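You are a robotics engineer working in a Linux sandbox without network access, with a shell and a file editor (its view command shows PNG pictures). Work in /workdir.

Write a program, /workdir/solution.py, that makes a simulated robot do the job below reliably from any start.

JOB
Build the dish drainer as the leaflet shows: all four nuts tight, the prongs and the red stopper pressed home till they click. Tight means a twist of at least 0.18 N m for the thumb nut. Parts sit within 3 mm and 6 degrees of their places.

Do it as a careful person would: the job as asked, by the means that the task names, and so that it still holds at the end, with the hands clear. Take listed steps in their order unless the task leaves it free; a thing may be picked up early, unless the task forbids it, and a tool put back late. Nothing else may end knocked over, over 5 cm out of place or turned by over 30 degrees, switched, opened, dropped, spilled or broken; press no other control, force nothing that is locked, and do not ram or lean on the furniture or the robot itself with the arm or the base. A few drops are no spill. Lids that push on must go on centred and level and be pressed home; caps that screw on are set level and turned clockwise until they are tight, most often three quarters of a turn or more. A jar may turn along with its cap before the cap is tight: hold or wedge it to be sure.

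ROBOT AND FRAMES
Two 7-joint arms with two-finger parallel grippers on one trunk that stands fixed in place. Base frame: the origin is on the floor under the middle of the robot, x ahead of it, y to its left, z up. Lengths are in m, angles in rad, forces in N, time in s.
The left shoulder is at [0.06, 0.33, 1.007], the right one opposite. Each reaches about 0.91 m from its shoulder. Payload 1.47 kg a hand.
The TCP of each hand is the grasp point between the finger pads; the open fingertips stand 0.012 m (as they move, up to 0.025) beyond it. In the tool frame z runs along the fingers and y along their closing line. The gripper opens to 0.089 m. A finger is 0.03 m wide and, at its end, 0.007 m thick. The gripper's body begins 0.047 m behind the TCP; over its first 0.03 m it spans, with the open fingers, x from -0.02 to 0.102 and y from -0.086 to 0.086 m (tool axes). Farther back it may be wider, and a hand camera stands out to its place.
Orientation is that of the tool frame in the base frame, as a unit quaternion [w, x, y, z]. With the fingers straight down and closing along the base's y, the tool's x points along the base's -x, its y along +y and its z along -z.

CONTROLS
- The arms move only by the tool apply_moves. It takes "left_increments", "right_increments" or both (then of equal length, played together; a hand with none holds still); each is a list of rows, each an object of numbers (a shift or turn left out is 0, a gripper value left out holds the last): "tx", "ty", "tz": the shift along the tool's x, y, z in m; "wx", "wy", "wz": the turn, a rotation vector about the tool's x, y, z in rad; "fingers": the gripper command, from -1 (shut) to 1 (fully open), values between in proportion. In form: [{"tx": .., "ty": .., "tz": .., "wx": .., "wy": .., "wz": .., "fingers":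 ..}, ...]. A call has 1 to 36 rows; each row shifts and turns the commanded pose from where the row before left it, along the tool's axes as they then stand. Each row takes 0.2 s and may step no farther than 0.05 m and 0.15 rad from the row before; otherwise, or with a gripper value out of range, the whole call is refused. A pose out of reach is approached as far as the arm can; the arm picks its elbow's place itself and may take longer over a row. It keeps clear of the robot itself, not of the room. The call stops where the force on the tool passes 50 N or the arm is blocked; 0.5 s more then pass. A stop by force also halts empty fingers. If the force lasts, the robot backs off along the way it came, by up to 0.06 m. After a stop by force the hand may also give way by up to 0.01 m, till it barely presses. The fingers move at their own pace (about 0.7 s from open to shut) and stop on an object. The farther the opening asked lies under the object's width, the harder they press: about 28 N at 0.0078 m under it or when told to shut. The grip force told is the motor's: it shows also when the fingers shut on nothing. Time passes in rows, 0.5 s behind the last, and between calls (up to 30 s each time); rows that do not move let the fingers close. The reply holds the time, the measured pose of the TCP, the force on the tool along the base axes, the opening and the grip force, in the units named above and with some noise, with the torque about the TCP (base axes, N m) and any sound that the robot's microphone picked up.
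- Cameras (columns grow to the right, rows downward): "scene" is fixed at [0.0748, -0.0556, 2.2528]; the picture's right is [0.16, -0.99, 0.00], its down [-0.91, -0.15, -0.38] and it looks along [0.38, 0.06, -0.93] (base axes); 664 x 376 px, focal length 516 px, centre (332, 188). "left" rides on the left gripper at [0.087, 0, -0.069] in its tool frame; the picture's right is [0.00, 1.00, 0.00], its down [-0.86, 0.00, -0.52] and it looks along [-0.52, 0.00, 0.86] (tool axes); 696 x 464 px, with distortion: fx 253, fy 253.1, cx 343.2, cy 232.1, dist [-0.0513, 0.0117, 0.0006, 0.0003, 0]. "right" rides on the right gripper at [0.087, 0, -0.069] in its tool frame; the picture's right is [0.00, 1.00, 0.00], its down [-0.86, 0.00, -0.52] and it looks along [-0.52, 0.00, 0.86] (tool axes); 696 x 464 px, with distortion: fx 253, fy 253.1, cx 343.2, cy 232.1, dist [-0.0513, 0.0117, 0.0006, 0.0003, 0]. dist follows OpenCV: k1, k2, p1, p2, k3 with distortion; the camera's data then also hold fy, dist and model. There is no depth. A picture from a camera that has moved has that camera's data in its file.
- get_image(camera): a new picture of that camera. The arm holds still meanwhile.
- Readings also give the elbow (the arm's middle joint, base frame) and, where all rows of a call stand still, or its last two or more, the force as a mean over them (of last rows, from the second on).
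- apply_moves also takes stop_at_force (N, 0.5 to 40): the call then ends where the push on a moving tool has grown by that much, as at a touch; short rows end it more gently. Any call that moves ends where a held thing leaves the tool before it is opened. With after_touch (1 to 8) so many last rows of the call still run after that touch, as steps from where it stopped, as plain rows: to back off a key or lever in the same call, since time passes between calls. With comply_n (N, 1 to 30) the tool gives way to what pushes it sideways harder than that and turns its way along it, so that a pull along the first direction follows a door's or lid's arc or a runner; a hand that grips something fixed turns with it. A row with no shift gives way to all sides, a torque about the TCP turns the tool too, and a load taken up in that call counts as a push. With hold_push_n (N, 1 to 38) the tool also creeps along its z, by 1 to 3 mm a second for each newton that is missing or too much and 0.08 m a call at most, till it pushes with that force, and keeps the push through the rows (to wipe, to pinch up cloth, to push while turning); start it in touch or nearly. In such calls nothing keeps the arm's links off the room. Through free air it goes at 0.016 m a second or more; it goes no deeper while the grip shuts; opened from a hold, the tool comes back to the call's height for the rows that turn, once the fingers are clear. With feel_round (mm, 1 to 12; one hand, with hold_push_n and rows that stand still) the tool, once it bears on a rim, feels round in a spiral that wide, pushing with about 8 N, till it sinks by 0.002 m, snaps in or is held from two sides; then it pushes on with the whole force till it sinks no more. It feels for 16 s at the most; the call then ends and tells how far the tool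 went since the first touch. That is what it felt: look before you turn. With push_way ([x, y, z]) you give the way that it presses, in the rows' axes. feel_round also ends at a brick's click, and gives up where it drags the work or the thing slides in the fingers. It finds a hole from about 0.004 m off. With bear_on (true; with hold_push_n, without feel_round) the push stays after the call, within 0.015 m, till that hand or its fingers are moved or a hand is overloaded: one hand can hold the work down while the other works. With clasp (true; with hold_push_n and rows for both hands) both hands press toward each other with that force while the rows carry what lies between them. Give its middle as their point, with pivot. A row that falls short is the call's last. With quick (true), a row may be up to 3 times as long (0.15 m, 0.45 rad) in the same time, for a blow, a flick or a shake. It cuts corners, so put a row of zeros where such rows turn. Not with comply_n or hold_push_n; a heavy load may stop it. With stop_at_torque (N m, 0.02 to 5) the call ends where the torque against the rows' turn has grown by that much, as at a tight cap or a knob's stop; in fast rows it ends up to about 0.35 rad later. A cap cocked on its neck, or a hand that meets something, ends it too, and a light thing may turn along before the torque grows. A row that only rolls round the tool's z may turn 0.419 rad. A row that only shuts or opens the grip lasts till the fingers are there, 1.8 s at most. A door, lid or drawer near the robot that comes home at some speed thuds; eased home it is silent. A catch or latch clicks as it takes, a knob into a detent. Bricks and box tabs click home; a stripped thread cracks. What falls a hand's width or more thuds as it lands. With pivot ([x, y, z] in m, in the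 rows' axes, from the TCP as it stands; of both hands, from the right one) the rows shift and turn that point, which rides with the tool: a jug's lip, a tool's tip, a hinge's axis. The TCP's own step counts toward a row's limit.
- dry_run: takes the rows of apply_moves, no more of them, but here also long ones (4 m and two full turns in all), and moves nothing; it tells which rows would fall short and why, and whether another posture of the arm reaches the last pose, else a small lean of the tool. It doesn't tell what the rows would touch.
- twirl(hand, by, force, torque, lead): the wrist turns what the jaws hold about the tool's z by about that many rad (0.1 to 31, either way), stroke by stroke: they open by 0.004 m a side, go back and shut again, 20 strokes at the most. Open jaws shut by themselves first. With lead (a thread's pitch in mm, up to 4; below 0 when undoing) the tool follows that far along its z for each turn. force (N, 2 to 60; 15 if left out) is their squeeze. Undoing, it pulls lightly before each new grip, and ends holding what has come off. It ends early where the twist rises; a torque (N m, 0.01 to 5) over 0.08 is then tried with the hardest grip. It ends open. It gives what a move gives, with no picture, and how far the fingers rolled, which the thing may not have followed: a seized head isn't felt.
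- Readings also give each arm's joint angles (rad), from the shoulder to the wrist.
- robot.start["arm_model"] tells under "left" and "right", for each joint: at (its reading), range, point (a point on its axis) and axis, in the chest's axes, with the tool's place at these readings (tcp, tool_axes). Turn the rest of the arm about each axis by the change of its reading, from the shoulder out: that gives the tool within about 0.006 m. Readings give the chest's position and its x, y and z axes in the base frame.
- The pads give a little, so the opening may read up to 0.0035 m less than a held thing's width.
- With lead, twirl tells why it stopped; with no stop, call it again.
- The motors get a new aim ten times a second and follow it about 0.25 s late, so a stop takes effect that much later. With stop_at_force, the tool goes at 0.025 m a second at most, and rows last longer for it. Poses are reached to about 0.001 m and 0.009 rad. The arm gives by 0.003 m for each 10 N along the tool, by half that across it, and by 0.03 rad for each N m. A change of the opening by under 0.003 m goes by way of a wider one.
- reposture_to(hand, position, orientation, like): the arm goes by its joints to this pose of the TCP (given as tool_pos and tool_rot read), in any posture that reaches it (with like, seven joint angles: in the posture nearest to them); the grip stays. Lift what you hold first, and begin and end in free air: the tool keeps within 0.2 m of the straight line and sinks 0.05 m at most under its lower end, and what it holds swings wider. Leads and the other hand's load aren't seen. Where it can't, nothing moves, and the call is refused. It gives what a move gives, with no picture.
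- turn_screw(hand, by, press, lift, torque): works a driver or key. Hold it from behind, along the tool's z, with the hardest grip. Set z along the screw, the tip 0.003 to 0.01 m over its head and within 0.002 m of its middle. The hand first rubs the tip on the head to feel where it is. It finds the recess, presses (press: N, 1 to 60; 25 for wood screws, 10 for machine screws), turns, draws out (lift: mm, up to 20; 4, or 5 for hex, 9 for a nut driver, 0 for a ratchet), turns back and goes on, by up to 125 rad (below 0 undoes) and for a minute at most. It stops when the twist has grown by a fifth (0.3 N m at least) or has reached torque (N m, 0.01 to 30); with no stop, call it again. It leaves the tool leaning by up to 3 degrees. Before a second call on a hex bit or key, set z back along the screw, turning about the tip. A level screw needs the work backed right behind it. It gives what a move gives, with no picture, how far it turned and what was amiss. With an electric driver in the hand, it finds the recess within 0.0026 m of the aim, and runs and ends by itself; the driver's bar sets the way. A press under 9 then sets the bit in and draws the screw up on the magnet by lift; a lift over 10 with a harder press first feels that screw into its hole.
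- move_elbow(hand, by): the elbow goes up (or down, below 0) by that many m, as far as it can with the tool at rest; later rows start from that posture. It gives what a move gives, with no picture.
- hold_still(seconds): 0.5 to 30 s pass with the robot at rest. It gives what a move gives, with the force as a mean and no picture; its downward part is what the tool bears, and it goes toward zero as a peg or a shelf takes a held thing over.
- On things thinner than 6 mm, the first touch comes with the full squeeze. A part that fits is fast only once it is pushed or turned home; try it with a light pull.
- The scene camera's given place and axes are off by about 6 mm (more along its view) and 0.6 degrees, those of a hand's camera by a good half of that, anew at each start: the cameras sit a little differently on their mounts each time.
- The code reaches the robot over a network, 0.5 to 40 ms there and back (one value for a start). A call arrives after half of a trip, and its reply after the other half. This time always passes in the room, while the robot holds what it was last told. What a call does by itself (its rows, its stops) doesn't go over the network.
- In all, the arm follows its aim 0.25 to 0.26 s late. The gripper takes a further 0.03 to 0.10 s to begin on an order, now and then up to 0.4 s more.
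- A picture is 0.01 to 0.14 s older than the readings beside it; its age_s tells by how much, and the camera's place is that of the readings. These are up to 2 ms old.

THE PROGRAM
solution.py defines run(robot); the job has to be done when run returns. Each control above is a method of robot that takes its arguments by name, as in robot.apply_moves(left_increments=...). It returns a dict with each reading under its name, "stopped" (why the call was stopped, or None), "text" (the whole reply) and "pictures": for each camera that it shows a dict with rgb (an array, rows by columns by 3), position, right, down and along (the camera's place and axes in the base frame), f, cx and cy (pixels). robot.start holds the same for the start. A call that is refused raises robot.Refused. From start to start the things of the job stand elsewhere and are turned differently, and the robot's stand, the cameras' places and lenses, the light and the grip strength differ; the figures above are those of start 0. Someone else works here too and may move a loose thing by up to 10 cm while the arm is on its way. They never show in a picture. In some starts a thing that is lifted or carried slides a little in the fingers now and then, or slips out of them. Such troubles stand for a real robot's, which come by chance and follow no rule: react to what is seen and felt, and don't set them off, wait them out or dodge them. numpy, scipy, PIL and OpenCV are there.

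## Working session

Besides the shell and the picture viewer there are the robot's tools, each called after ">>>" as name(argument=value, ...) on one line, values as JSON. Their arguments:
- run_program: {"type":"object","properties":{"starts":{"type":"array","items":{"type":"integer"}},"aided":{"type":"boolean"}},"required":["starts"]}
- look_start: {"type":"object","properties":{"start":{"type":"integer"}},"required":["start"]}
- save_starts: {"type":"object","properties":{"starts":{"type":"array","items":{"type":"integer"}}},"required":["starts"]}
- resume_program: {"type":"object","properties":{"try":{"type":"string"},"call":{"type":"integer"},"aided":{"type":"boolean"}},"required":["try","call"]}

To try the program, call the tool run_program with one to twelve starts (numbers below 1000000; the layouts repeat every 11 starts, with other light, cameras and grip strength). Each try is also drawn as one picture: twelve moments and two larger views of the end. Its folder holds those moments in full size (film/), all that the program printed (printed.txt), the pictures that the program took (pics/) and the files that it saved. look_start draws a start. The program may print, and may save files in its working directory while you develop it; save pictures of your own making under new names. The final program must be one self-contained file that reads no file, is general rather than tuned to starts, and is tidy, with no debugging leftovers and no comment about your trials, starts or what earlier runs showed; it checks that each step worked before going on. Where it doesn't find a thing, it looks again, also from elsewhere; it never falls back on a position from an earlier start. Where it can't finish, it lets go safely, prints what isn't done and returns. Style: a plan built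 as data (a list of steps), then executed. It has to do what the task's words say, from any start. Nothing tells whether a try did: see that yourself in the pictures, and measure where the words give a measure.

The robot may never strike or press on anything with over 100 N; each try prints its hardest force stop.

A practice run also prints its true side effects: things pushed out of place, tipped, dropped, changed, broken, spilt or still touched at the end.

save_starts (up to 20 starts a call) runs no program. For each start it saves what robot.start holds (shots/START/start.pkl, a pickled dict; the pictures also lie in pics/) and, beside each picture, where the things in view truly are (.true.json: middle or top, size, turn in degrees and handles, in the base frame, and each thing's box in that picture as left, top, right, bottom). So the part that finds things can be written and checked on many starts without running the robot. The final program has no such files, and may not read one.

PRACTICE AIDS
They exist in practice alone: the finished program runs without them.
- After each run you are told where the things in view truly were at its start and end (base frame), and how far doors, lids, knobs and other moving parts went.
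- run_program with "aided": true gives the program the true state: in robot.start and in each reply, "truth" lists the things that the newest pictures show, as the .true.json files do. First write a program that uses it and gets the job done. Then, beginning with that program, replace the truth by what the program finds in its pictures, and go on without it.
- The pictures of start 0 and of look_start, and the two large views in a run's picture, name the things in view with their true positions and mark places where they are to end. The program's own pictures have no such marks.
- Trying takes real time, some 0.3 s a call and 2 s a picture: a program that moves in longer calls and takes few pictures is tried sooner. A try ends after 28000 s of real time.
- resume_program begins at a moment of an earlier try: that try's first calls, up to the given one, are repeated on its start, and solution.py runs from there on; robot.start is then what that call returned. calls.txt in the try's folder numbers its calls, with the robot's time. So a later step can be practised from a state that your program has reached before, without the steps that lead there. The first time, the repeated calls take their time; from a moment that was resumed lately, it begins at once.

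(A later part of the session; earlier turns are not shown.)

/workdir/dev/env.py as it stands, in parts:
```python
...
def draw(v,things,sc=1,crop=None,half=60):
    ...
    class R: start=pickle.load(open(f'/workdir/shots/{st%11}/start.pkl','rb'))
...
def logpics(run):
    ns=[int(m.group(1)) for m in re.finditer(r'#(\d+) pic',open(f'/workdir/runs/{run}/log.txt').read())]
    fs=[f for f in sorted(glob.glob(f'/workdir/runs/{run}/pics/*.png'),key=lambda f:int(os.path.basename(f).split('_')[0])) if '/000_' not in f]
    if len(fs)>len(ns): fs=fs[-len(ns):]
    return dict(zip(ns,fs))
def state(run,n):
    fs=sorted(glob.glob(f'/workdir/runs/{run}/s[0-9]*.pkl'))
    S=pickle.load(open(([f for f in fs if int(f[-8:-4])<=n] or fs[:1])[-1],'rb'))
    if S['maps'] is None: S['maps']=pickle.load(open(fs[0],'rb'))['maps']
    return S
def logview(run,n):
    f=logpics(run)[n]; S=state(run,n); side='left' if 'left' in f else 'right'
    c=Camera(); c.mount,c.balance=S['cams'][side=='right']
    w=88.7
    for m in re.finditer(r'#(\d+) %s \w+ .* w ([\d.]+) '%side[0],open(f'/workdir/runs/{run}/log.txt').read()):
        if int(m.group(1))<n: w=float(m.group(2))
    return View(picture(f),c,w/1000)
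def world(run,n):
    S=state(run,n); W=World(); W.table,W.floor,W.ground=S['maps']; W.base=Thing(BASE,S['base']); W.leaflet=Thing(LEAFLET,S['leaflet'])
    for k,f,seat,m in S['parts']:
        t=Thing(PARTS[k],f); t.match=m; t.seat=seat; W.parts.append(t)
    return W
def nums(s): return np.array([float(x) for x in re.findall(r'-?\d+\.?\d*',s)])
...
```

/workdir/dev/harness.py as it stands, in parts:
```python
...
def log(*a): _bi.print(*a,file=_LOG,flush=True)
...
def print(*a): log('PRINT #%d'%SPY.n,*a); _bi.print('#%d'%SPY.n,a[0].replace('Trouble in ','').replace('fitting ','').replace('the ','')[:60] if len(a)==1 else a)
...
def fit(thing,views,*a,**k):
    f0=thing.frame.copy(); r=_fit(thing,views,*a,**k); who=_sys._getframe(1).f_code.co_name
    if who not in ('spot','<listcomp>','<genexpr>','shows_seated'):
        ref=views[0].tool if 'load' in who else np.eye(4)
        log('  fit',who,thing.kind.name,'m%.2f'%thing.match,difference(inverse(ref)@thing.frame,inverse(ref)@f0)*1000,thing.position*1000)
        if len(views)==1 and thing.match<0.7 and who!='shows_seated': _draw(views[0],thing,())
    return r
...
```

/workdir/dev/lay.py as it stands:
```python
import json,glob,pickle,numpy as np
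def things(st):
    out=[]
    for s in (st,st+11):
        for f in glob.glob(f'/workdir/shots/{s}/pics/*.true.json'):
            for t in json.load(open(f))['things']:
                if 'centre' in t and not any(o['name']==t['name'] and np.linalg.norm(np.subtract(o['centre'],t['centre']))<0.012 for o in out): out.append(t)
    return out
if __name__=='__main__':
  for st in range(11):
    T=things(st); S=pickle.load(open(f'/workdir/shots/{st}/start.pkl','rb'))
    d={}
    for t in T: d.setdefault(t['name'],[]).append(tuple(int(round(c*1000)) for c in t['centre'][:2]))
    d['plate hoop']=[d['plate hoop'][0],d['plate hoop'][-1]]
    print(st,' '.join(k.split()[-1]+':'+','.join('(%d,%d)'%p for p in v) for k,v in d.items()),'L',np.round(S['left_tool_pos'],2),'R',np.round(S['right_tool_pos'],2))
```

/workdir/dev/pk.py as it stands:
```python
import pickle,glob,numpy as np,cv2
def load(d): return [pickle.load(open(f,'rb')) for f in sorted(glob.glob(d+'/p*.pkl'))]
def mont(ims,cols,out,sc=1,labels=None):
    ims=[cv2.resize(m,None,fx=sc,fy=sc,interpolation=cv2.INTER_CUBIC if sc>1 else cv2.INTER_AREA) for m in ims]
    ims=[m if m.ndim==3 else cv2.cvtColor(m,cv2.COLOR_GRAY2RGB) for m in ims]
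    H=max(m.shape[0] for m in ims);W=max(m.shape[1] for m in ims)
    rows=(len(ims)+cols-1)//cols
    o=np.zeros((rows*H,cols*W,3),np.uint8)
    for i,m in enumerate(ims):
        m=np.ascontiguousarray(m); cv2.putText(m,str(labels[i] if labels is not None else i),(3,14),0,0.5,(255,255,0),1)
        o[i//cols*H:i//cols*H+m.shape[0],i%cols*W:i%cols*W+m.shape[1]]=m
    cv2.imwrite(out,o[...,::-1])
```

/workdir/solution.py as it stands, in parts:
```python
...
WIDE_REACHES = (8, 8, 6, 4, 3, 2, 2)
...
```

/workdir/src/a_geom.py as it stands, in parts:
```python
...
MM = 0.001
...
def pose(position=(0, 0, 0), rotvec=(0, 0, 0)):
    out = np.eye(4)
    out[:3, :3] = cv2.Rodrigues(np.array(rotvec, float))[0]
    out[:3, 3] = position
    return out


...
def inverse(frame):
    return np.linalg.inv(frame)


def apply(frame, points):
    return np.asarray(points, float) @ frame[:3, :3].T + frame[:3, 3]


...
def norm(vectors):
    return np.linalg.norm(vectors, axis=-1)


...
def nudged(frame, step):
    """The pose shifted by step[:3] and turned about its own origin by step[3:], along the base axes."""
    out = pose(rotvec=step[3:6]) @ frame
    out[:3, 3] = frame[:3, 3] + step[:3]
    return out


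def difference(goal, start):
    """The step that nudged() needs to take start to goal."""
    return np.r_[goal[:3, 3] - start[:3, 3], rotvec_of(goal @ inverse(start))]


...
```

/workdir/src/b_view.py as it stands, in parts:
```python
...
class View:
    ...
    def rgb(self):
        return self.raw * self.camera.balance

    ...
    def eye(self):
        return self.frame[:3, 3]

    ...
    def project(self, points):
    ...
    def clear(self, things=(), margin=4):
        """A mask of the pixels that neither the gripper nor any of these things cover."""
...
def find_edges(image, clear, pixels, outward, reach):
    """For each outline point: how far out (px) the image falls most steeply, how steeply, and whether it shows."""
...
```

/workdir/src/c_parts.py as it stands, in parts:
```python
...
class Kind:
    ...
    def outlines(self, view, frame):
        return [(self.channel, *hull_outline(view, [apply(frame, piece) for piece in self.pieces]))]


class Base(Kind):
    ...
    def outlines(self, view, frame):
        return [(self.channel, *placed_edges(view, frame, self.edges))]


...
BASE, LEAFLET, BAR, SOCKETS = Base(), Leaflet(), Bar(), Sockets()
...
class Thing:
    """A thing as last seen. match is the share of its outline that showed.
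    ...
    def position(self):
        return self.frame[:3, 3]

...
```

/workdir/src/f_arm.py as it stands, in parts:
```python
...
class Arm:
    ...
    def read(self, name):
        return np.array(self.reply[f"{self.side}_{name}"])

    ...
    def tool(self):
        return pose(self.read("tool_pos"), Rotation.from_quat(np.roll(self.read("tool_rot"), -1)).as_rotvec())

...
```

```bash
cd /workdir/dev; cat > t23.py <<'E'
from env import *
run=sys.argv[1]; side=sys.argv[2]
S=state(run,0); ns=[n for n in sorted(logpics(run)) if side in logpics(run)[n] and eval(sys.argv[3])]
vs=[logview(run,n) for n in ns]; cam=vs[0].camera
for v in vs: v.camera=cam; v.l0=v.lens.copy(); v.d0=v.distortion.copy()
print(vs[0].lens.ravel(),vs[0].distortion*1000,[json.load(open(logpics(run)[n][:-4]+'.json')).get('age_s') for n in ns])
# collect edge correspondences with a per-view free fit
obs=[]
for n,v in zip(ns,vs):
    b=fit(Thing(BASE,S['base']),[v],np.array([3*MM,3*MM,3*MM,.02,.02,.02]),reaches=WIDE_REACHES)
    ch,P,N=BASE.outlines(v,b.frame)[0]; uv=v.project(P); f,s,ok=find_edges(v.rgb@np.float32(ch),v.clear(),uv,N,2); k=ok&(s>15)&(abs(f)<1)
    obs.append((BASE.edges[0][k],(uv+f[:,None]*N)[k],N[k]))
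from scipy.optimize import least_squares
def res(p,mask):
    p=p*mask; cam.mount=pose(p[:3]*MM,p[3:6]*MM); F=nudged(S['base'],p[6:12]*MM); out=[]
    for v,(P,uv,N) in zip(vs,obs):
        v.lens=v.l0+[[p[12],0,p[13]],[0,p[12]+p[16],p[14]],[0,0,0]]; v.distortion=v.d0+[p[15]*MM,p[17]*MM,0,0,0]
        out.append(((v.project(apply(F,P))-uv)*N).sum(1))
    res.each=[round(float(np.sqrt((o**2).mean())),2) for o in out]
    return np.concatenate(out+[p*0.05])
for name,mask in (('mount',[1]*8+[0,0,0,1]+[0]*6),('mount+base6',[1]*12+[0]*6),('lens',[1]*8+[0,0,0,1]+[1]*6),('all',[1]*18)):
    r=least_squares(res,np.zeros(18),args=(np.array(mask),),loss='soft_l1'); res(r.x,np.array(mask)); print(name,r.x.round(1),'rms %.2f'%np.sqrt((r.fun**2).mean()),res.each)
E
python t23.py 019_start195 left "n<66 or 297<=n<=325"; python t23.py 019_start195 right "n<66"; python t23.py 019_start192 left "n<66";  python t23.py 019_start192 right "n<66"; python t23.py 019_start188 left "n<70"
```

```text
[253.    0.  342.7   0.  253.1 231.6   0.    0.    1. ] [-51.3  11.7   0.6   0.3   0. ] [0.111, 0.114, 0.107, 0.105, 0.121, 0.112, 0.126, 0.107, 0.128, 0.129, 0.107, 0.127, 0.134, 0.109, 0.133, 0.11]
mount [-2.4  4.2  1.4  5.   3.9  1.4 -0.4 -0.2 -0.   0.   0.  -1.9  0.   0.   0.   0.   0.   0. ] rms 0.59 [0.88, 0.58, 0.44, 0.36, 0.61, 0.34, 0.34, 0.38, 0.52, 0.33, 0.49, 0.41, 0.92, 0.74, 1.04, 1.19]
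mount+base6 [-2.2  4.1  1.5  4.9  3.4  1.5 -0.4 -0.4 -0.1  2.8 -1.2 -2.   0.   0.   0.   0.   0.   0. ] rms 0.58 [0.9, 0.7, 0.43, 0.37, 0.63, 0.37, 0.34, 0.35, 0.48, 0.36, 0.48, 0.39, 0.79, 0.76, 0.99, 1.07]
lens [ -0.9   3.    5.1   6.3  -1.9   0.5  -0.4  -0.2   5.1  19.3 -15.9  -2.4  -3.2  -0.4  -1.4  -0.8   0.2  -1.2] rms 0.46 [0.55, 0.44, 0.46, 0.35, 0.51, 0.34, 0.37, 0.46, 0.39, 0.35, 0.42, 0.44, 0.6, 0.65, 0.48, 0.53]
all [-1.   3.1  5.3  7.2 -2.9  0.8 -0.5 -0.3  0.1  3.  -3.2 -2.5 -3.5 -0.7 -1.5  0.4  0.2 -1.6] rms 0.45 [0.53, 0.48, 0.42, 0.33, 0.53, 0.36, 0.35, 0.44, 0.38, 0.35, 0.42, 0.42, 0.51, 0.65, 0.41, 0.49]
[253.    0.  342.7   0.  253.1 231.6   0.    0.    1. ] [-51.3  11.7   0.6   0.3   0. ] [0.11, 0.135, 0.118, 0.124, 0.116, 0.107, 0.118, 0.131]
mount [-3.6  3.2 -6.8 -5.4 11.3  6.8  0.7  0.2  0.   0.   0.  -0.7  0.   0.   0.   0.   0.   0. ] rms 0.41 [0.35, 0.45, 0.4, 0.29, 0.49, 0.42, 0.39, 0.43]
mount+base6 [-3.6  3.4 -7.2 -5.  11.3  6.8  0.6  0.3  0.5 -0.9 -0.5 -0.7  0.   0.   0.   0.   0.   0. ] rms 0.40 [0.34, 0.43, 0.4, 0.29, 0.49, 0.43, 0.38, 0.41]
lens [-3.7  3.5 -8.9 -5.7  7.   6.4  0.7  0.2 40.3 -9.4  5.1 -0.9  1.5 -1.3  0.4  0.2  0.   1.1] rms 0.39 [0.35, 0.48, 0.37, 0.32, 0.46, 0.4, 0.37, 0.38]
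all [-3.8  3.7 -9.8 -6.3  6.3  6.4  0.7  0.2  0.3  1.3  0.7 -0.9  2.1 -1.6  0.6 -0.4  0.   1.3] rms 0.38 [0.35, 0.5, 0.37, 0.33, 0.45, 0.4, 0.36, 0.36]
[253.    0.  342.7   0.  253.1 231.6   0.    0.    1. ] [-51.3  11.7   0.6   0.3   0. ] [0.025, 0.033, 0.041, 0.039, 0.038, 0.04, 0.051]
mount [ 2.1  1.4 -0.5  2.8 -6.2  1.8  0.5 -0.2  0.   0.   0.   0.8  0.   0.   0.   0.   0.   0. ] rms 0.34 [0.35, 0.43, 0.39, 0.36, 0.32, 0.32, 0.3]
mount+base6 [ 2.   1.4 -0.2  3.  -6.1  2.   0.5 -0.2 -0.3 -0.7 -2.1  0.9  0.   0.   0.   0.   0.   0. ] rms 0.34 [0.34, 0.43, 0.38, 0.37, 0.32, 0.31, 0.3]
lens [ 3.1  0.4  0.8  4.  -6.   1.1  0.5 -0.2 20.6  7.   6.7  1.1 -1.1  0.9 -1.1  0.9  0.2 -0.3] rms 0.33 [0.34, 0.39, 0.4, 0.26, 0.3, 0.3, 0.31]
all [ 3.2  0.1  0.8  4.1 -5.9  1.   0.5 -0.1 -0.5 -1.2 -3.1  1.4 -0.6  0.9 -1.3 -0.1  0.2 -0.1] rms 0.32 [0.32, 0.41, 0.37, 0.26, 0.3, 0.29, 0.31]
[253.    0.  342.7   0.  253.1 231.6   0.    0.    1. ] [-51.3  11.7   0.6   0.3   0. ] [0.021, 0.025, 0.046, 0.034, 0.032, 0.044, 0.046, 0.025]
mount [ 2.2  0.6 -1.7  1.5  6.1 -3.5 -0.6 -0.   0.   0.   0.   1.   0.   0.   0.   0.   0.   0. ] rms 0.47 [0.43, 0.41, 0.58, 0.4, 0.49, 0.45, 0.48, 0.49]
mount+base6 [ 2.1  0.6 -1.8  1.5  6.2 -3.5 -0.6  0.  -0.  -1.2 -0.   0.9  0.   0.   0.   0.   0.   0. ] rms 0.47 [0.42, 0.41, 0.57, 0.4, 0.47, 0.46, 0.49, 0.49]
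lens [  1.7   0.8  -2.2   0.6   6.4  -3.6  -0.6  -0.  -17.3 -17.4   3.7   1.1   0.4  -0.3   0.4  -1.4  -0.    0.2] rms 0.47 [0.42, 0.41, 0.57, 0.4, 0.47, 0.45, 0.49, 0.49]
all [ 1.6  0.7 -1.5  1.1  6.9 -3.6 -0.6  0.  -0.  -0.9 -0.2  1.1 -0.1 -0.2  0.2 -1.  -0.   0.1] rms 0.46 [0.41, 0.41, 0.57, 0.4, 0.47, 0.45, 0.49, 0.48]
[253.    0.  342.7   0.  253.1 231.6   0.    0.    1. ] [-51.3  11.7   0.6   0.3   0. ] [0.051, 0.05, 0.026, 0.036, 0.032, 0.052, 0.023, 0.023]
mount [-3.6  3.   1.6  5.1  1.4  1.7 -0.   0.3  0.   0.   0.  -0.2  0.   0.   0.   0.   0.   0. ] rms 0.45 [0.53, 0.54, 0.51, 0.56, 0.46, 0.43, 0.4, 0.42]
mount+base6 [-3.7  3.2  1.2  5.6  1.7  1.6 -0.   0.4  0.4 -2.  -0.6 -0.3  0.   0.   0.   0.   0.   0. ] rms 0.45 [0.53, 0.56, 0.52, 0.54, 0.46, 0.42, 0.4, 0.39]
lens [ -3.    2.6   2.4   5.7   0.9   1.5  -0.    0.3 -14.2  27.5 -11.2  -0.3  -0.6   0.4  -0.5  -0.2   0.   -0. ] rms 0.45 [0.53, 0.56, 0.51, 0.56, 0.45, 0.43, 0.4, 0.41]
all [-3.1  2.8  1.1  5.5  2.   1.5  0.   0.5  0.1 -2.8 -1.  -0.3  0.5  0.6 -0.3 -1.3  0.1  0.3] rms 0.44 [0.55, 0.58, 0.51, 0.56, 0.45, 0.41, 0.4, 0.39]
```

```bash
cd /workdir/dev; cat > t24.py <<'E'
from env import *
from scipy.optimize import least_squares
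for st in sys.argv[1:]:
 run='019_start'+st
 for side in ('left',):
  S=state(run,0); al=sorted(logpics(run)); 
  for label,cnt in (('8',16),('more',30)):
    ns=[n for n in al[:cnt] if side in logpics(run)[n] and norm(state(run,n+25)['base'][:3,3]-S['base'][:3,3])<3*MM]
    vs=[logview(run,n) for n in ns]
    if not vs: continue
    cam=vs[0].camera
    for v in vs: v.camera=cam; v.l0=v.lens.copy(); v.d0=v.distortion.copy()
    obs=[]
    for n,v in zip(ns,vs):
        b=fit(Thing(BASE,S['base']),[v],np.array([3*MM,3*MM,3*MM,.02,.02,.02])/2,reaches=(4,3,2,2))
        ch,P,N=BASE.outlines(v,b.frame)[0]; uv=v.project(P); f,s,ok=find_edges(v.rgb@np.float32(ch),v.clear(),uv,N,2); k=ok&(s>15)&(abs(f)<1)&(b.match>.6)
        obs.append((BASE.edges[0][k],(uv+f[:,None]*N)[k],N[k]))
    def res(p,mask):
        p=p*mask; cam.mount=pose(p[:3]*MM,p[3:6]*MM); F=nudged(S['base'],p[6:12]*MM); out=[]
        for v,(P,uv,N) in zip(vs,obs):
            v.lens=v.l0+[[p[12],0,p[13]],[0,p[12],p[14]],[0,0,0]]; v.distortion=v.d0+[p[15]*MM,0,0,0,0]
            out.append(((v.project(apply(F,P))-uv)*N).sum(1))
        return np.concatenate(out+[p*0.05])
    o=[]
    for name,mask in (('mount',[1]*8+[0,0,0,1]+[0]*4),('f',[1]*8+[0,0,0,1]+[1,0,0,0]),('fc',[1]*8+[0,0,0,1]+[1,1,1,0]),('fck',[1]*8+[0,0,0,1]+[1]*4)):
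        r=least_squares(res,np.zeros(16),args=(np.array(mask),),loss='soft_l1'); o+=[name,(r.x*mask)[12:].round(1),'%.3f'%np.sqrt((r.fun**2).mean())]
    print(st,side,len(vs),*o,flush=True)
E
python t24.py 189 190 192 193 194 > ../tmp/a.txt & python t24.py 195 197 198 > ../tmp/b.txt; wait; cat ../tmp/a.txt ../tmp/b.txt; python - <<'E'
import json,glob
for st in range(0,6):
    for c in ('left','scene'):
        j=json.load(open(f'/workdir/shots/{st}/pics/000_{c}.json')); print(st,c,j['f'],j.get('fy'),j['cx'],j['cy'],j.get('dist'))
E
```

```text
189 left 8 mount [0. 0. 0. 0.] 0.362 f [0.1 0.  0.  0. ] 0.362 fc [ 0.   0.2 -0.3  0. ] 0.361 fck [-0.1  0.4 -0.6  1.4] 0.358
189 left 22 mount [0. 0. 0. 0.] 0.439 f [-0.6  0.   0.   0. ] 0.429 fc [-0.5 -0.3 -0.4  0. ] 0.423 fck [-0.6 -0.1 -0.5  1.4] 0.416
190 left 8 mount [0. 0. 0. 0.] 0.317 f [1.8 0.  0.  0. ] 0.305 fc [1.8 0.6 0.5 0. ] 0.300 fck [ 1.9  0.5  0.7 -0.9] 0.299
190 left 22 mount [0. 0. 0. 0.] 0.449 f [-0.7  0.   0.   0. ] 0.431 fc [-0.6 -0.2 -0.2  0. ] 0.428 fck [-0.6 -0.2 -0.2  0.2] 0.428
192 left 8 mount [0. 0. 0. 0.] 0.352 f [-0.3  0.   0.   0. ] 0.352 fc [-0.2  1.2 -0.5  0. ] 0.336 fck [-0.3  1.3 -0.7  0.5] 0.336
192 left 22 mount [0. 0. 0. 0.] 0.434 f [-0.2  0.   0.   0. ] 0.433 fc [-0.1 -0.5 -0.6  0. ] 0.419 fck [-0.3 -0.3 -0.7  1.3] 0.412
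193 left 8 mount [0. 0. 0. 0.] 0.494 f [-0.8  0.   0.   0. ] 0.492 fc [-0.8  1.4  0.   0. ] 0.482 fck [-0.9  1.4 -0.3  0.9] 0.481
193 left 8 mount [0. 0. 0. 0.] 0.494 f [-0.8  0.   0.   0. ] 0.492 fc [-0.8  1.4  0.   0. ] 0.482 fck [-0.9  1.4 -0.3  0.9] 0.481
194 left 8 mount [0. 0. 0. 0.] 0.380 f [-0.  0.  0.  0.] 0.380 fc [-0.6  0.1 -0.9  0. ] 0.376 fck [-1.   0.3 -1.1  1.7] 0.372
194 left 22 mount [0. 0. 0. 0.] 0.430 f [-0.7  0.   0.   0. ] 0.417 fc [-0.5 -0.4 -0.7  0. ] 0.403 fck [-0.5 -0.2 -0.7  1.2] 0.399
195 left 8 mount [0. 0. 0. 0.] 0.445 f [-0.3  0.   0.   0. ] 0.444 fc [-0.8  0.5 -1.   0. ] 0.437 fck [-0.3 -0.  -0.  -3.3] 0.423
195 left 22 mount [0. 0. 0. 0.] 0.729 f [-3.2  0.   0.   0. ] 0.526 fc [-2.5  1.1 -1.8  0. ] 0.472 fck [-2.3  0.2 -1.3 -2.6] 0.462
197 left 4 mount [0. 0. 0. 0.] 0.349 f [-1.2  0.   0.   0. ] 0.348 fc [1.9 0.2 2.8 0. ] 0.340 fck [2.6 0.3 3.  0.7] 0.340
197 left 4 mount [0. 0. 0. 0.] 0.349 f [-1.2  0.   0.   0. ] 0.348 fc [1.9 0.2 2.8 0. ] 0.340 fck [2.6 0.3 3.  0.7] 0.340
198 left 4 mount [0. 0. 0. 0.] 0.353 f [1.3 0.  0.  0. ] 0.351 fc [1.2 0.8 1.  0. ] 0.350 fck [1.6 1.  1.2 0.4] 0.350
198 left 4 mount [0. 0. 0. 0.] 0.353 f [1.3 0.  0.  0. ] 0.351 fc [1.2 0.8 1.  0. ] 0.350 fck [1.6 1.  1.2 0.4] 0.350
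0 left 253.0 253.1 343.2 232.1 [-0.0513, 0.0117, 0.0006, 0.0003, 0]
0 scene 516.5 None 332.0 188.0 None
1 left 253.0 253.1 343.2 232.1 [-0.0513, 0.0117, 0.0006, 0.0003, 0]
1 scene 516.5 None 332.0 188.0 None
2 left 253.0 253.1 343.2 232.1 [-0.0513, 0.0117, 0.0006, 0.0003, 0]
2 scene 500.2 None 332.0 188.0 None
3 left 253.0 253.1 343.2 232.1 [-0.0513, 0.0117, 0.0006, 0.0003, 0]
3 scene 426.7 None 332.0 188.0 None
4 left 253.0 253.1 343.2 232.1 [-0.0513, 0.0117, 0.0006, 0.0003, 0]
4 scene 318.0 None 332.0 188.0 None
5 left 253.0 253.1 343.2 232.1 [-0.0513, 0.0117, 0.0006, 0.0003, 0]
5 scene 321.3 None 332.0 188.0 None
```

```bash
cd /workdir/dev; python - <<'E'
from env import *
for run,cnt in (('019_start195',26),('019_start191',32),('018_start183',32),('018_start184',40),('017_start159',32)):
  L=open(f'/workdir/runs/{run}/log.txt').read()
  print(run)
  for n in sorted(logpics(run))[16:cnt]:
    v=logview(run,n); S=state(run,n)
    b=fit(Thing(BASE,S['base']),[v],np.array([3*MM,3*MM,3*MM,.02,.02,.02]),reaches=WIDE_REACHES)
    prev=re.search(r'#%d .*'%(n-1),L).group(0)
    if b.match>.8 and norm(v.eye[:2]-b.position[:2])<.2: print(n,json.load(open(logpics(run)[n][:-4]+'.json')).get('age_s'),'%.2f'%b.match,(difference(S['base']@inverse(b.frame)@v.frame,v.frame)*1000).round(1),prev[:50],prev[-25:])
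E
```

```text
019_start195
80 0.117 0.87 [-0.8 -0.9 -1.4  3.3 -0.4 -4.2] #79 l repos 0 t 143.4 [672.   88.6 894.6] F [0.6,   -0.26, 1.232, -1.051]}  
82 0.113 0.87 [-2.2 -1.4 -1.3  3.7 -5.6 -5.3] #81 l apply 7 t 146.6 [673.   90.4 827.9] F [0.0,  1] {'stop_at_force': 8}  
89 0.122 0.87 [-2.7 -1.3 -0.5  3.2 -8.9 -4.9] #88 l apply 5 t 153.0 [671.7  94.  826.8] F [-0.4,  [ 0.3  0.1 -0.1 -1.1]   
96 0.114 0.86 [ -3.3  -0.9  -0.1   2.5 -11.7  -4.6] #95 l apply 5 t 159.4 [671.6  92.8 827.4] F [-0.2,  [ 0.3  0.1 -0.1 -1.1]   
103 0.133 0.85 [-2.7 -0.9 -0.3  3.2 -8.9 -5. ] #102 l apply 5 t 165.9 [672.5  92.5 826.9] F [-0.4  [ 0.3  0.1 -0.1 -1.1]   
110 0.112 0.85 [-2.7 -1.  -0.2  2.8 -9.5 -4.7] #109 l apply 5 t 172.3 [671.7  92.7 827.1] F [0.0,  [ 0.3  0.1 -0.1 -1.1]   
117 0.131 0.87 [-2.3 -1.  -1.   3.6 -6.9 -5. ] #116 l apply 5 t 178.7 [670.5  93.  826.8] F [-0.2  [ 0.3  0.1 -0.1 -1.1]   
124 0.107 0.87 [-2.5 -1.6 -0.6  3.6 -8.3 -5.3] #123 l apply 5 t 185.2 [669.9  91.4 827. ] F [-0.5  [ 0.3  0.1 -0.1 -1.1]   
019_start191
74 0.027 0.94 [-0.1  0.3  0.7 -2.7  0.8  3.1] #73 r apply 7 t 135.0 [ 504.2 -110.1  881.1] F [-0  [ 0.3  0.1 -0.  -0. ]   
76 0.045 0.87 [-0.1 -0.5  0.7  0.4 -0.3  2.9] #75 r apply 3 t 136.8 [ 504.7 -111.1  853.4] F [-0  ] {'stop_at_force': 8}  
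95 0.022 0.97 [-0.1  0.5  0.1  0.9 -0.1 -0.8] #94 l apply 7 t 166.5 [562.2  21.6 891.2] F [-0.2,  [ 0.3  0.3 -0.2  2.2]   
102 0.045 0.98 [-0.6  0.4  0.3  0.5 -1.9 -0.5] #101 l apply 4 t 179.0 [504.7  22.5 891.7] F [-0.5  [ 0.3  0.3 -0.1  2.3]   
120 0.023 0.83 [-0.4  1.7 -0.1 -3.2 -1.4 -0.3] #119 l repos 0 t 204.6 [704.4  63.  893.3] F [-0.8 -0.223, 1.248, -1.101]}  
122 0.04 0.87 [-0.4 -0.4  0.2 -1.  -0.8 -3.4] #121 l apply 7 t 207.8 [705.9  65.3 830.8] F [1.2, 2] {'stop_at_force': 8}  
129 0.045 0.88 [-0.8 -0.8  0.4 -1.  -3.8 -3.8] #128 l apply 5 t 214.1 [705.2  66.7 829.8] F [1.0,  [ 0.2  0.2 -0.  -1.2]   
136 0.031 0.89 [-0.9 -0.7  0.3 -0.9 -3.3 -3.5] #135 l apply 5 t 220.6 [705.6  67.6 828.7] F [0.4,  [ 0.2  0.2 -0.  -1.2]   
143 0.034 0.86 [-0.7 -0.4  0.2 -0.5 -2.  -3.1] #142 l apply 5 t 227.1 [707.1  68.  829.2] F [-0.4  [ 0.2  0.2 -0.  -1.2]   
150 0.032 0.90 [-0.5 -0.4  0.3 -0.8 -2.2 -3. ] #149 l apply 5 t 233.5 [706.5  68.4 830.2] F [0.1,  [ 0.2  0.2 -0.  -1.2]   
157 0.047 0.88 [-0.5 -0.3  0.1 -1.3 -1.5 -2.7] #156 l apply 5 t 239.8 [704.9  68.4 830.1] F [-0.5  [ 0.2  0.2 -0.  -1.2]   
164 0.022 0.89 [-0.7 -0.5  0.4 -1.2 -2.1 -2.8] #163 l apply 5 t 246.2 [704.4  67.9 829.1] F [-0.4  [ 0.2  0.2 -0.  -1.2]   
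171 0.018 0.95 [ 0.1  1.2  0.1 -4.1  0.4  1.7] #170 l apply 4 t 255.0 [701.7  65.8 890.4] F [-0.7  [ 0.2  0.2 -0.  -1.2]   
018_start183
83 0.122 0.90 [ 2.9  0.9 -1.3 -1.6 10.8 -0.7] #82 l apply 7 t 146.3 [527.1 102.  891.3] F [-0.6,  [ 0.3  0.1 -0.  -1.1]   
85 0.127 0.87 [ 0.9 -0.2 -0.6 -0.4  3.6 -2.9] #84 l apply 7 t 149.4 [527.5 100.5 826.4] F [0.3,   ] {'stop_at_force': 8}  
91 0.114 0.87 [ 1.4 -1.1 -1.1  0.4  6.1 -4.4] #90 l apply 4 t 154.2 [529.1 103.4 826.1] F [-0.1,  {'stop_at_force': 3.5}  
97 0.127 0.83 [-0.3 -1.1  0.3  0.8 -2.3 -4.2] #96 l apply 4 t 159.0 [529.8 104.1 828.2] F [0.5,   {'stop_at_force': 3.5}  
103 0.12 0.84 [ 0.3 -0.7 -0.5  0.7  1.2 -4.1] #102 l apply 4 t 163.6 [530.7 103.8 827.1] F [-0.3  {'stop_at_force': 3.5}  
109 0.12 0.85 [ 2.6 -1.  -1.5 -0.5 11.3 -3.6] #108 l apply 4 t 168.5 [529.4 103.4 826.4] F [-0.2  {'stop_at_force': 3.5}  
115 0.116 0.86 [ 0.6 -0.3 -0.1 -0.1  1.9 -2.5] #114 l apply 4 t 173.2 [529.  103.6 825.9] F [0.4,  {'stop_at_force': 3.5}  
121 0.129 0.87 [ 0.5 -0.7  0.1 -0.1  0.1 -3.2] #120 l apply 4 t 178.0 [526.2 102.5 827.4] F [0.7,  {'stop_at_force': 3.5}  
129 0.118 0.93 [ 1.1  0.9 -0.4 -2.6  4.2  1.5] #128 l apply 4 t 188.6 [527.3 102.2 891.8] F [-0.4  [ 0.3  0.2 -0.1 -1.1]   
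142 0.128 0.88 [ 0.7  0.5  0.3 -1.6  3.5 -0.3] #141 l apply 7 t 208.0 [417.7  98.9 892.3] F [0.0,  [ 0.4  0.2  0.  -1. ]   
144 0.104 0.93 [-1.2 -0.5 -0.4 -1.1 -3.7  0.6] #143 l apply 7 t 211.2 [418.5  99.3 827.2] F [-0.3 9] {'stop_at_force': 8}  
151 0.115 0.92 [-0.8  0.8  0.4 -3.  -3.2  0.2] #150 l apply 4 t 220.0 [418.3  97.5 889.6] F [-0.3  [ 0.4  0.2  0.  -1. ]   
018_start184
78 0.03 0.87 [ 2.8  0.6 -0.5 -2.6  8.2  0.7] #77 l apply 7 t 144.1 [673.1  86.3 894.1] F [-1.8,  [ 0.2  0.2 -0.1 -1.1]   
80 0.04 0.84 [ -1.1  -0.8   2.2  -1.  -10.5  -1.4] #79 l apply 7 t 147.3 [675.3  88.9 827.5] F [0.0,  1] {'stop_at_force': 8}  
87 0.029 0.94 [ 0.8  0.1  0.5 -2.7  2.7 -1.5] #86 l apply 4 t 156.3 [674.5  89.6 888.9] F [0.2,   [ 0.3  0.2 -0.1 -1.1]   
100 0.033 0.90 [-2.3 -0.1 -0.5 -1.6 -6.8 -1.8] #99 l apply 7 t 176.1 [564.8  86.6 892.9] F [-0.2,  [ 0.3  0.2 -0.1 -1. ]   
102 0.02 0.94 [-1.7  0.3 -0.4 -1.5 -5.9 -2.3] #101 l apply 7 t 179.3 [565.   85.6 827.7] F [0.4,  ] {'stop_at_force': 8}  
108 0.033 0.94 [ -2.8  -0.6  -1.   -1.1 -10.3  -2.3] #107 l apply 5 t 184.4 [565.6  89.2 829. ] F [0.0,  {'stop_at_force': 3.5}  
114 0.019 0.95 [-1.4  0.8 -0.7 -1.5 -4.4 -2.4] #113 l apply 4 t 189.5 [565.1  87.7 826.8] F [-0.5  {'stop_at_force': 3.5}  
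120 0.038 0.93 [-1.5  0.9 -0.5 -1.8 -5.  -2.2] #119 l apply 4 t 194.4 [565.8  87.2 828. ] F [0.2,  {'stop_at_force': 3.5}  
126 0.035 0.93 [-2.5 -0.3 -0.8 -1.5 -8.3 -2.2] #125 l apply 4 t 199.6 [566.7  88.9 827.8] F [0.6,  {'stop_at_force': 3.5}  
132 0.044 0.94 [ -2.7  -0.8  -1.1  -1.4 -10.   -2.3] #131 l apply 4 t 204.6 [564.   90.3 827.8] F [-0.3  {'stop_at_force': 3.5}  
139 0.03 0.93 [-1.4  1.2 -0.4 -1.7 -5.3 -0.3] #138 l apply 4 t 213.7 [563.9  88.3 888. ] F [0.1,  [ 0.3  0.2 -0.1 -1. ]   
017_start159
75 0.052 0.86 [ 0.8 -0.1 -0.7 -0.1  3.   0.1] #74 l apply 7 t 133.5 [640.7  99.4 891. ] F [0.5,   [ 0.2  0.3 -0.2 -1. ]   
77 0.029 0.85 [-0.4 -1.2 -0.4  1.7 -1.2 -1.8] #76 l apply 7 t 136.7 [641.   99.6 826.5] F [-0.7,  ] {'stop_at_force': 8}  
83 0.032 0.86 [ -3.5  -1.4   2.3   2.3 -17.9  -1.7] #82 l apply 4 t 141.5 [641.3 100.8 826.2] F [0.8,   {'stop_at_force': 3.5}  
89 0.025 0.87 [-1.6 -1.9  0.8  2.3 -7.7 -2.4] #88 l apply 4 t 146.4 [641.6 102.3 827.4] F [-0.2,  {'stop_at_force': 3.5}  
95 0.049 0.85 [ -2.5  -1.8   1.1   2.5 -11.8  -2.4] #94 l apply 4 t 151.2 [643.4 102.2 826.4] F [1.4,   {'stop_at_force': 3.5}  
101 0.049 0.86 [-0.9 -1.5  0.2  1.6 -4.  -2.4] #100 l apply 4 t 156.1 [642.  104.2 825.1] F [0.8,  {'stop_at_force': 3.5}  
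107 0.049 0.88 [-0.1 -1.5 -0.7  1.2  0.1 -2.4] #106 l apply 4 t 161.0 [640.6 103.1 827.9] F [-0.2  {'stop_at_force': 3.5}  
113 0.035 0.88 [-1.9 -1.6  1.   2.1 -9.1 -1.8] #112 l apply 4 t 165.9 [639.  100.6 826.7] F [0.2,  {'stop_at_force': 3.5}  
120 0.05 0.92 [ 0.1  0.3 -0.  -1.1  0.3  0.6] #119 l apply 4 t 174.5 [641.5 100.  890.3] F [1.0,  [ 0.2  0.3 -0.2 -1. ]   
133 0.038 0.86 [-0.1 -0.  -0.   1.4  0.9 -0.3] #132 l apply 7 t 193.7 [531.9  99.8 894.4] F [-0.6  [ 0.1  0.3  0.1 -1.2]   
135 0.028 0.91 [-2.3 -0.2 -0.7  1.4 -8.1 -0.2] #134 l apply 7 t 196.9 [532.3  99.1 830.2] F [0.2, 2] {'stop_at_force': 8}  
142 0.039 0.95 [-0.4  0.1  0.2 -0.2 -1.2  0.2] #141 l apply 4 t 205.6 [532.6  97.5 892.6] F [-0.3  [ 0.1  0.3  0.1 -1.2]   
```

```bash
cd /workdir/dev; python - <<'E'
from env import *
for f in sorted(glob.glob('/workdir/runs/01[89]_*/log.txt')):
    run=f.split('/')[3]; L=open(f).read().split('\n'); kind=None; ins=False; S=state(run,0)
    for i,l in enumerate(L):
        if l.startswith('> pick_up'): kind=l.split("'")[1]; lean=l[-8:-2]
        if l.startswith('> insert') and kind=='rail':
            seg=[]
            for m in L[i+1:]:
                if m.startswith(('>','  truth','PRINT')): break
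                seg.append(m)
            ih=[nums(m)[:3] for m in seg if m.startswith('  inhand')]; cb=[nums(m) for m in seg if 'fit check_base' in m]; cl=[nums(m) for m in seg if 'fit check_load' in m]
            pe=sum("'stop_at_force': 4}" in m for m in seg)
            if len(ih)>1 and len(cb)>2:
                n=int(re.findall(r'#(\d+) pic',' '.join(seg))[1]); v=logview(run,n); R=v.tool[:3,:3]
                print(run[-3:],'pecks',pe,lean,'x',R[:2,0].round(1),'inhand true-est',np.mean(ih[1:],0).round(1),'base close-final',((cb[1][7:10]-cb[-1][7:10])@R).round(1),'m',cb[1][0],'dyaw',cb[-1][6],'load fit',np.sum([c[1:7] for c in cl[:2]],0).round(1))
E
```

```text
179 pecks 2 n 0.00 x [1.  0.1] inhand true-est [ 0.2 -0.6 -0.2] base close-final [-0.3  0.2 -0. ] m 0.97 dyaw -2.0 load fit [-0.3  0.3  0.2  0.1 -2.3  1.5]
182 pecks 2 n 0.00 x [ 0.1 -1. ] inhand true-est [-0.3 -0.2  0.4] base close-final [0. 0. 0.] m 0.85 dyaw 0.1 load fit [-0.2  0.1 -0.3 -0.2 -0.1  4.7]
183 pecks 7 n 0.00 x [ 0. -1.] inhand true-est [-0.2 -0.5  0.3] base close-final [ 0.2 -0.2  0. ] m 0.92 dyaw 1.4 load fit [ 0.9  0.5 -0.7  0.   1.7 -2.8]
184 pecks 6 n 0.00 x [ 0. -1.] inhand true-est [-0.9 -0.6  0.4] base close-final [0. 0. 0.] m 0.98 dyaw -1.2 load fit [ 0.5  0.6  0.1 -0.1 -0.5 -3.1]
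185 pecks 2 n 0.00 x [ 0.1 -1. ] inhand true-est [-0.3 -0.5  0.4] base close-final [0. 0. 0.] m 0.87 dyaw 2.0 load fit [-0.3  0.5 -0.5  0.  -3.3 -2.2]
188 pecks 2 n 0.00 x [ 0. -1.] inhand true-est [0.8 0.  0.2] base close-final [ 0.  -0.2 -0. ] m 0.99 dyaw -3.4 load fit [-0.4 -0.1 -0.2  0.5 -1.6  3.9]
189 pecks 2 n 0.00 x [-0.1 -1. ] inhand true-est [-0.2 -0.6  0.1] base close-final [ 0.   0.2 -0. ] m 0.99 dyaw -1.2 load fit [ 0.9  0.9  0.  -0.1  0.8 -0.2]
191 pecks 7 n 0.15 x [ 0. -1.] inhand true-est [-0.4 -0.2  0.3] base close-final [0.4 0.  0.1] m 0.95 dyaw -1.3 load fit [ 0.7  0.3 -0.1  0.2 -1.4 -0.5]
195 pecks 15 n 0.00 x [ 0. -1.] inhand true-est [0.8 1.  1. ] base close-final [-0.9 -0.4 -0. ] m 0.52 dyaw -0.0 load fit [ 0.6 -1.  -1.4  0.2  3.1  1.2]
195 pecks 8 n 0.00 x [ 0. -1.] inhand true-est [0.6 1.  1. ] base close-final [-0.7 -1.  -0. ] m 0.61 dyaw 0.2 load fit [ 0.6 -1.   1.6  0.3 -0.2 -2.6]
195 pecks 4 n 0.00 x [ 0. -1.] inhand true-est [1.1 1.  0.8] base close-final [ 0.4 -0.9  0. ] m 0.63 dyaw 0.5 load fit [ 0.9 -0.9 -1.   0.1 34.2  0.5]
195 pecks 7 n 0.00 x [ 0. -1.] inhand true-est [-2.3  1.2  2.6] base close-final [ 1.1 -2.   0. ] m 0.59 dyaw -0.4 load fit [ 0.7 -1.5  2.5  0.3 36.1 -1. ]
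198 pecks 2 n 0.00 x [1.  0.1] inhand true-est [-0.9 -0.2 -0. ] base close-final [ 0.1 -0.6  0. ] m 0.9 dyaw 1.4 load fit [ 0.3 -0.1 -0.2  0.   1.9  2.5]
```

```bash
cd /workdir/dev; sed -i "s/ run='019_start'+st/ run=st/; s/(('8',16),('more',30))/(('more',34),)/; s/print(st,side,len(vs)/print(st,json.load(open(logpics(run)[ns[0]][:-4]+'.json'))['age_s'],len(vs)/" t24.py; python t24.py 018_start178 018_start179 018_start181 018_start183 018_start184 019_start191 > ../tmp/a.txt & python t24.py 017_start156 017_start157 017_start159 017_start161 017_start162 > ../tmp/b.txt; wait; cat ../tmp/a.txt ../tmp/b.txt; python - <<'E'
from env import *
run='019_start195'; W=world(run,80)
a=draw(logview(run,82),[W.base],2); run='018_start184'; W=world(run,80); b=draw(logview(run,80),[W.base],2)
mont([a,b],1,'/workdir/tmp/m.png')
E
```

```text
018_start178 0.038 26 mount [0. 0. 0. 0.] 0.513 f [-0.7  0.   0.   0. ] 0.495 fc [-0.6 -0.7 -0.9  0. ] 0.468 fck [-0.7 -0.7 -0.8  0.2] 0.468
018_start179 0.115 26 mount [0. 0. 0. 0.] 0.509 f [-0.8  0.   0.   0. ] 0.486 fc [-0.7 -0.4 -0.3  0. ] 0.478 fck [-0.7 -0.4 -0.3 -0.1] 0.478
018_start181 0.043 26 mount [0. 0. 0. 0.] 0.403 f [-0.5  0.   0.   0. ] 0.395 fc [-0.3 -0.5 -0.7  0. ] 0.380 fck [-0.3 -0.3 -0.8  0.8] 0.378
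018_start183 0.11 26 mount [0. 0. 0. 0.] 0.484 f [-0.6  0.   0.   0. ] 0.476 fc [-0.4 -0.3 -0.8  0. ] 0.463 fck [-0.4 -0.3 -0.8  0. ] 0.463
018_start184 0.028 26 mount [0. 0. 0. 0.] 0.400 f [0.1 0.  0.  0. ] 0.399 fc [ 0.2 -0.4 -0.5  0. ] 0.388 fck [ 0.3 -0.  -0.9  2.8] 0.367
019_start191 0.021 8 mount [0. 0. 0. 0.] 0.326 f [-0.5  0.   0.   0. ] 0.325 fc [-0.5  0.2 -0.2  0. ] 0.324 fck [-0.5  0.2 -0.1 -0.3] 0.324
017_start156 0.048 26 mount [0. 0. 0. 0.] 0.496 f [0.3 0.  0.  0. ] 0.494 fc [ 0.3 -0.2 -0.8  0. ] 0.483 fck [ 0.1  0.  -0.8  1.8] 0.470
017_start157 0.09 26 mount [0. 0. 0. 0.] 0.491 f [-0.5  0.   0.   0. ] 0.484 fc [-0.4 -0.2 -0.5  0. ] 0.480 fck [-0.4 -0.1 -0.7  1. ] 0.479
017_start159 0.039 26 mount [0. 0. 0. 0.] 0.524 f [-0.8  0.   0.   0. ] 0.505 fc [-0.6 -0.5 -1.   0. ] 0.481 fck [-0.7 -0.3 -1.2  1. ] 0.478
017_start161 0.036 26 mount [0. 0. 0. 0.] 0.435 f [-0.1  0.   0.   0. ] 0.435 fc [ 0.1 -0.2 -0.9  0. ] 0.423 fck [ 0.1 -0.1 -0.9  0.7] 0.421
017_start162 0.042 26 mount [0. 0. 0. 0.] 0.489 f [-0.4  0.   0.   0. ] 0.485 fc [-0.4 -0.3 -0.5  0. ] 0.480 fck [-0.5 -0.1 -0.7  1.8] 0.469
```

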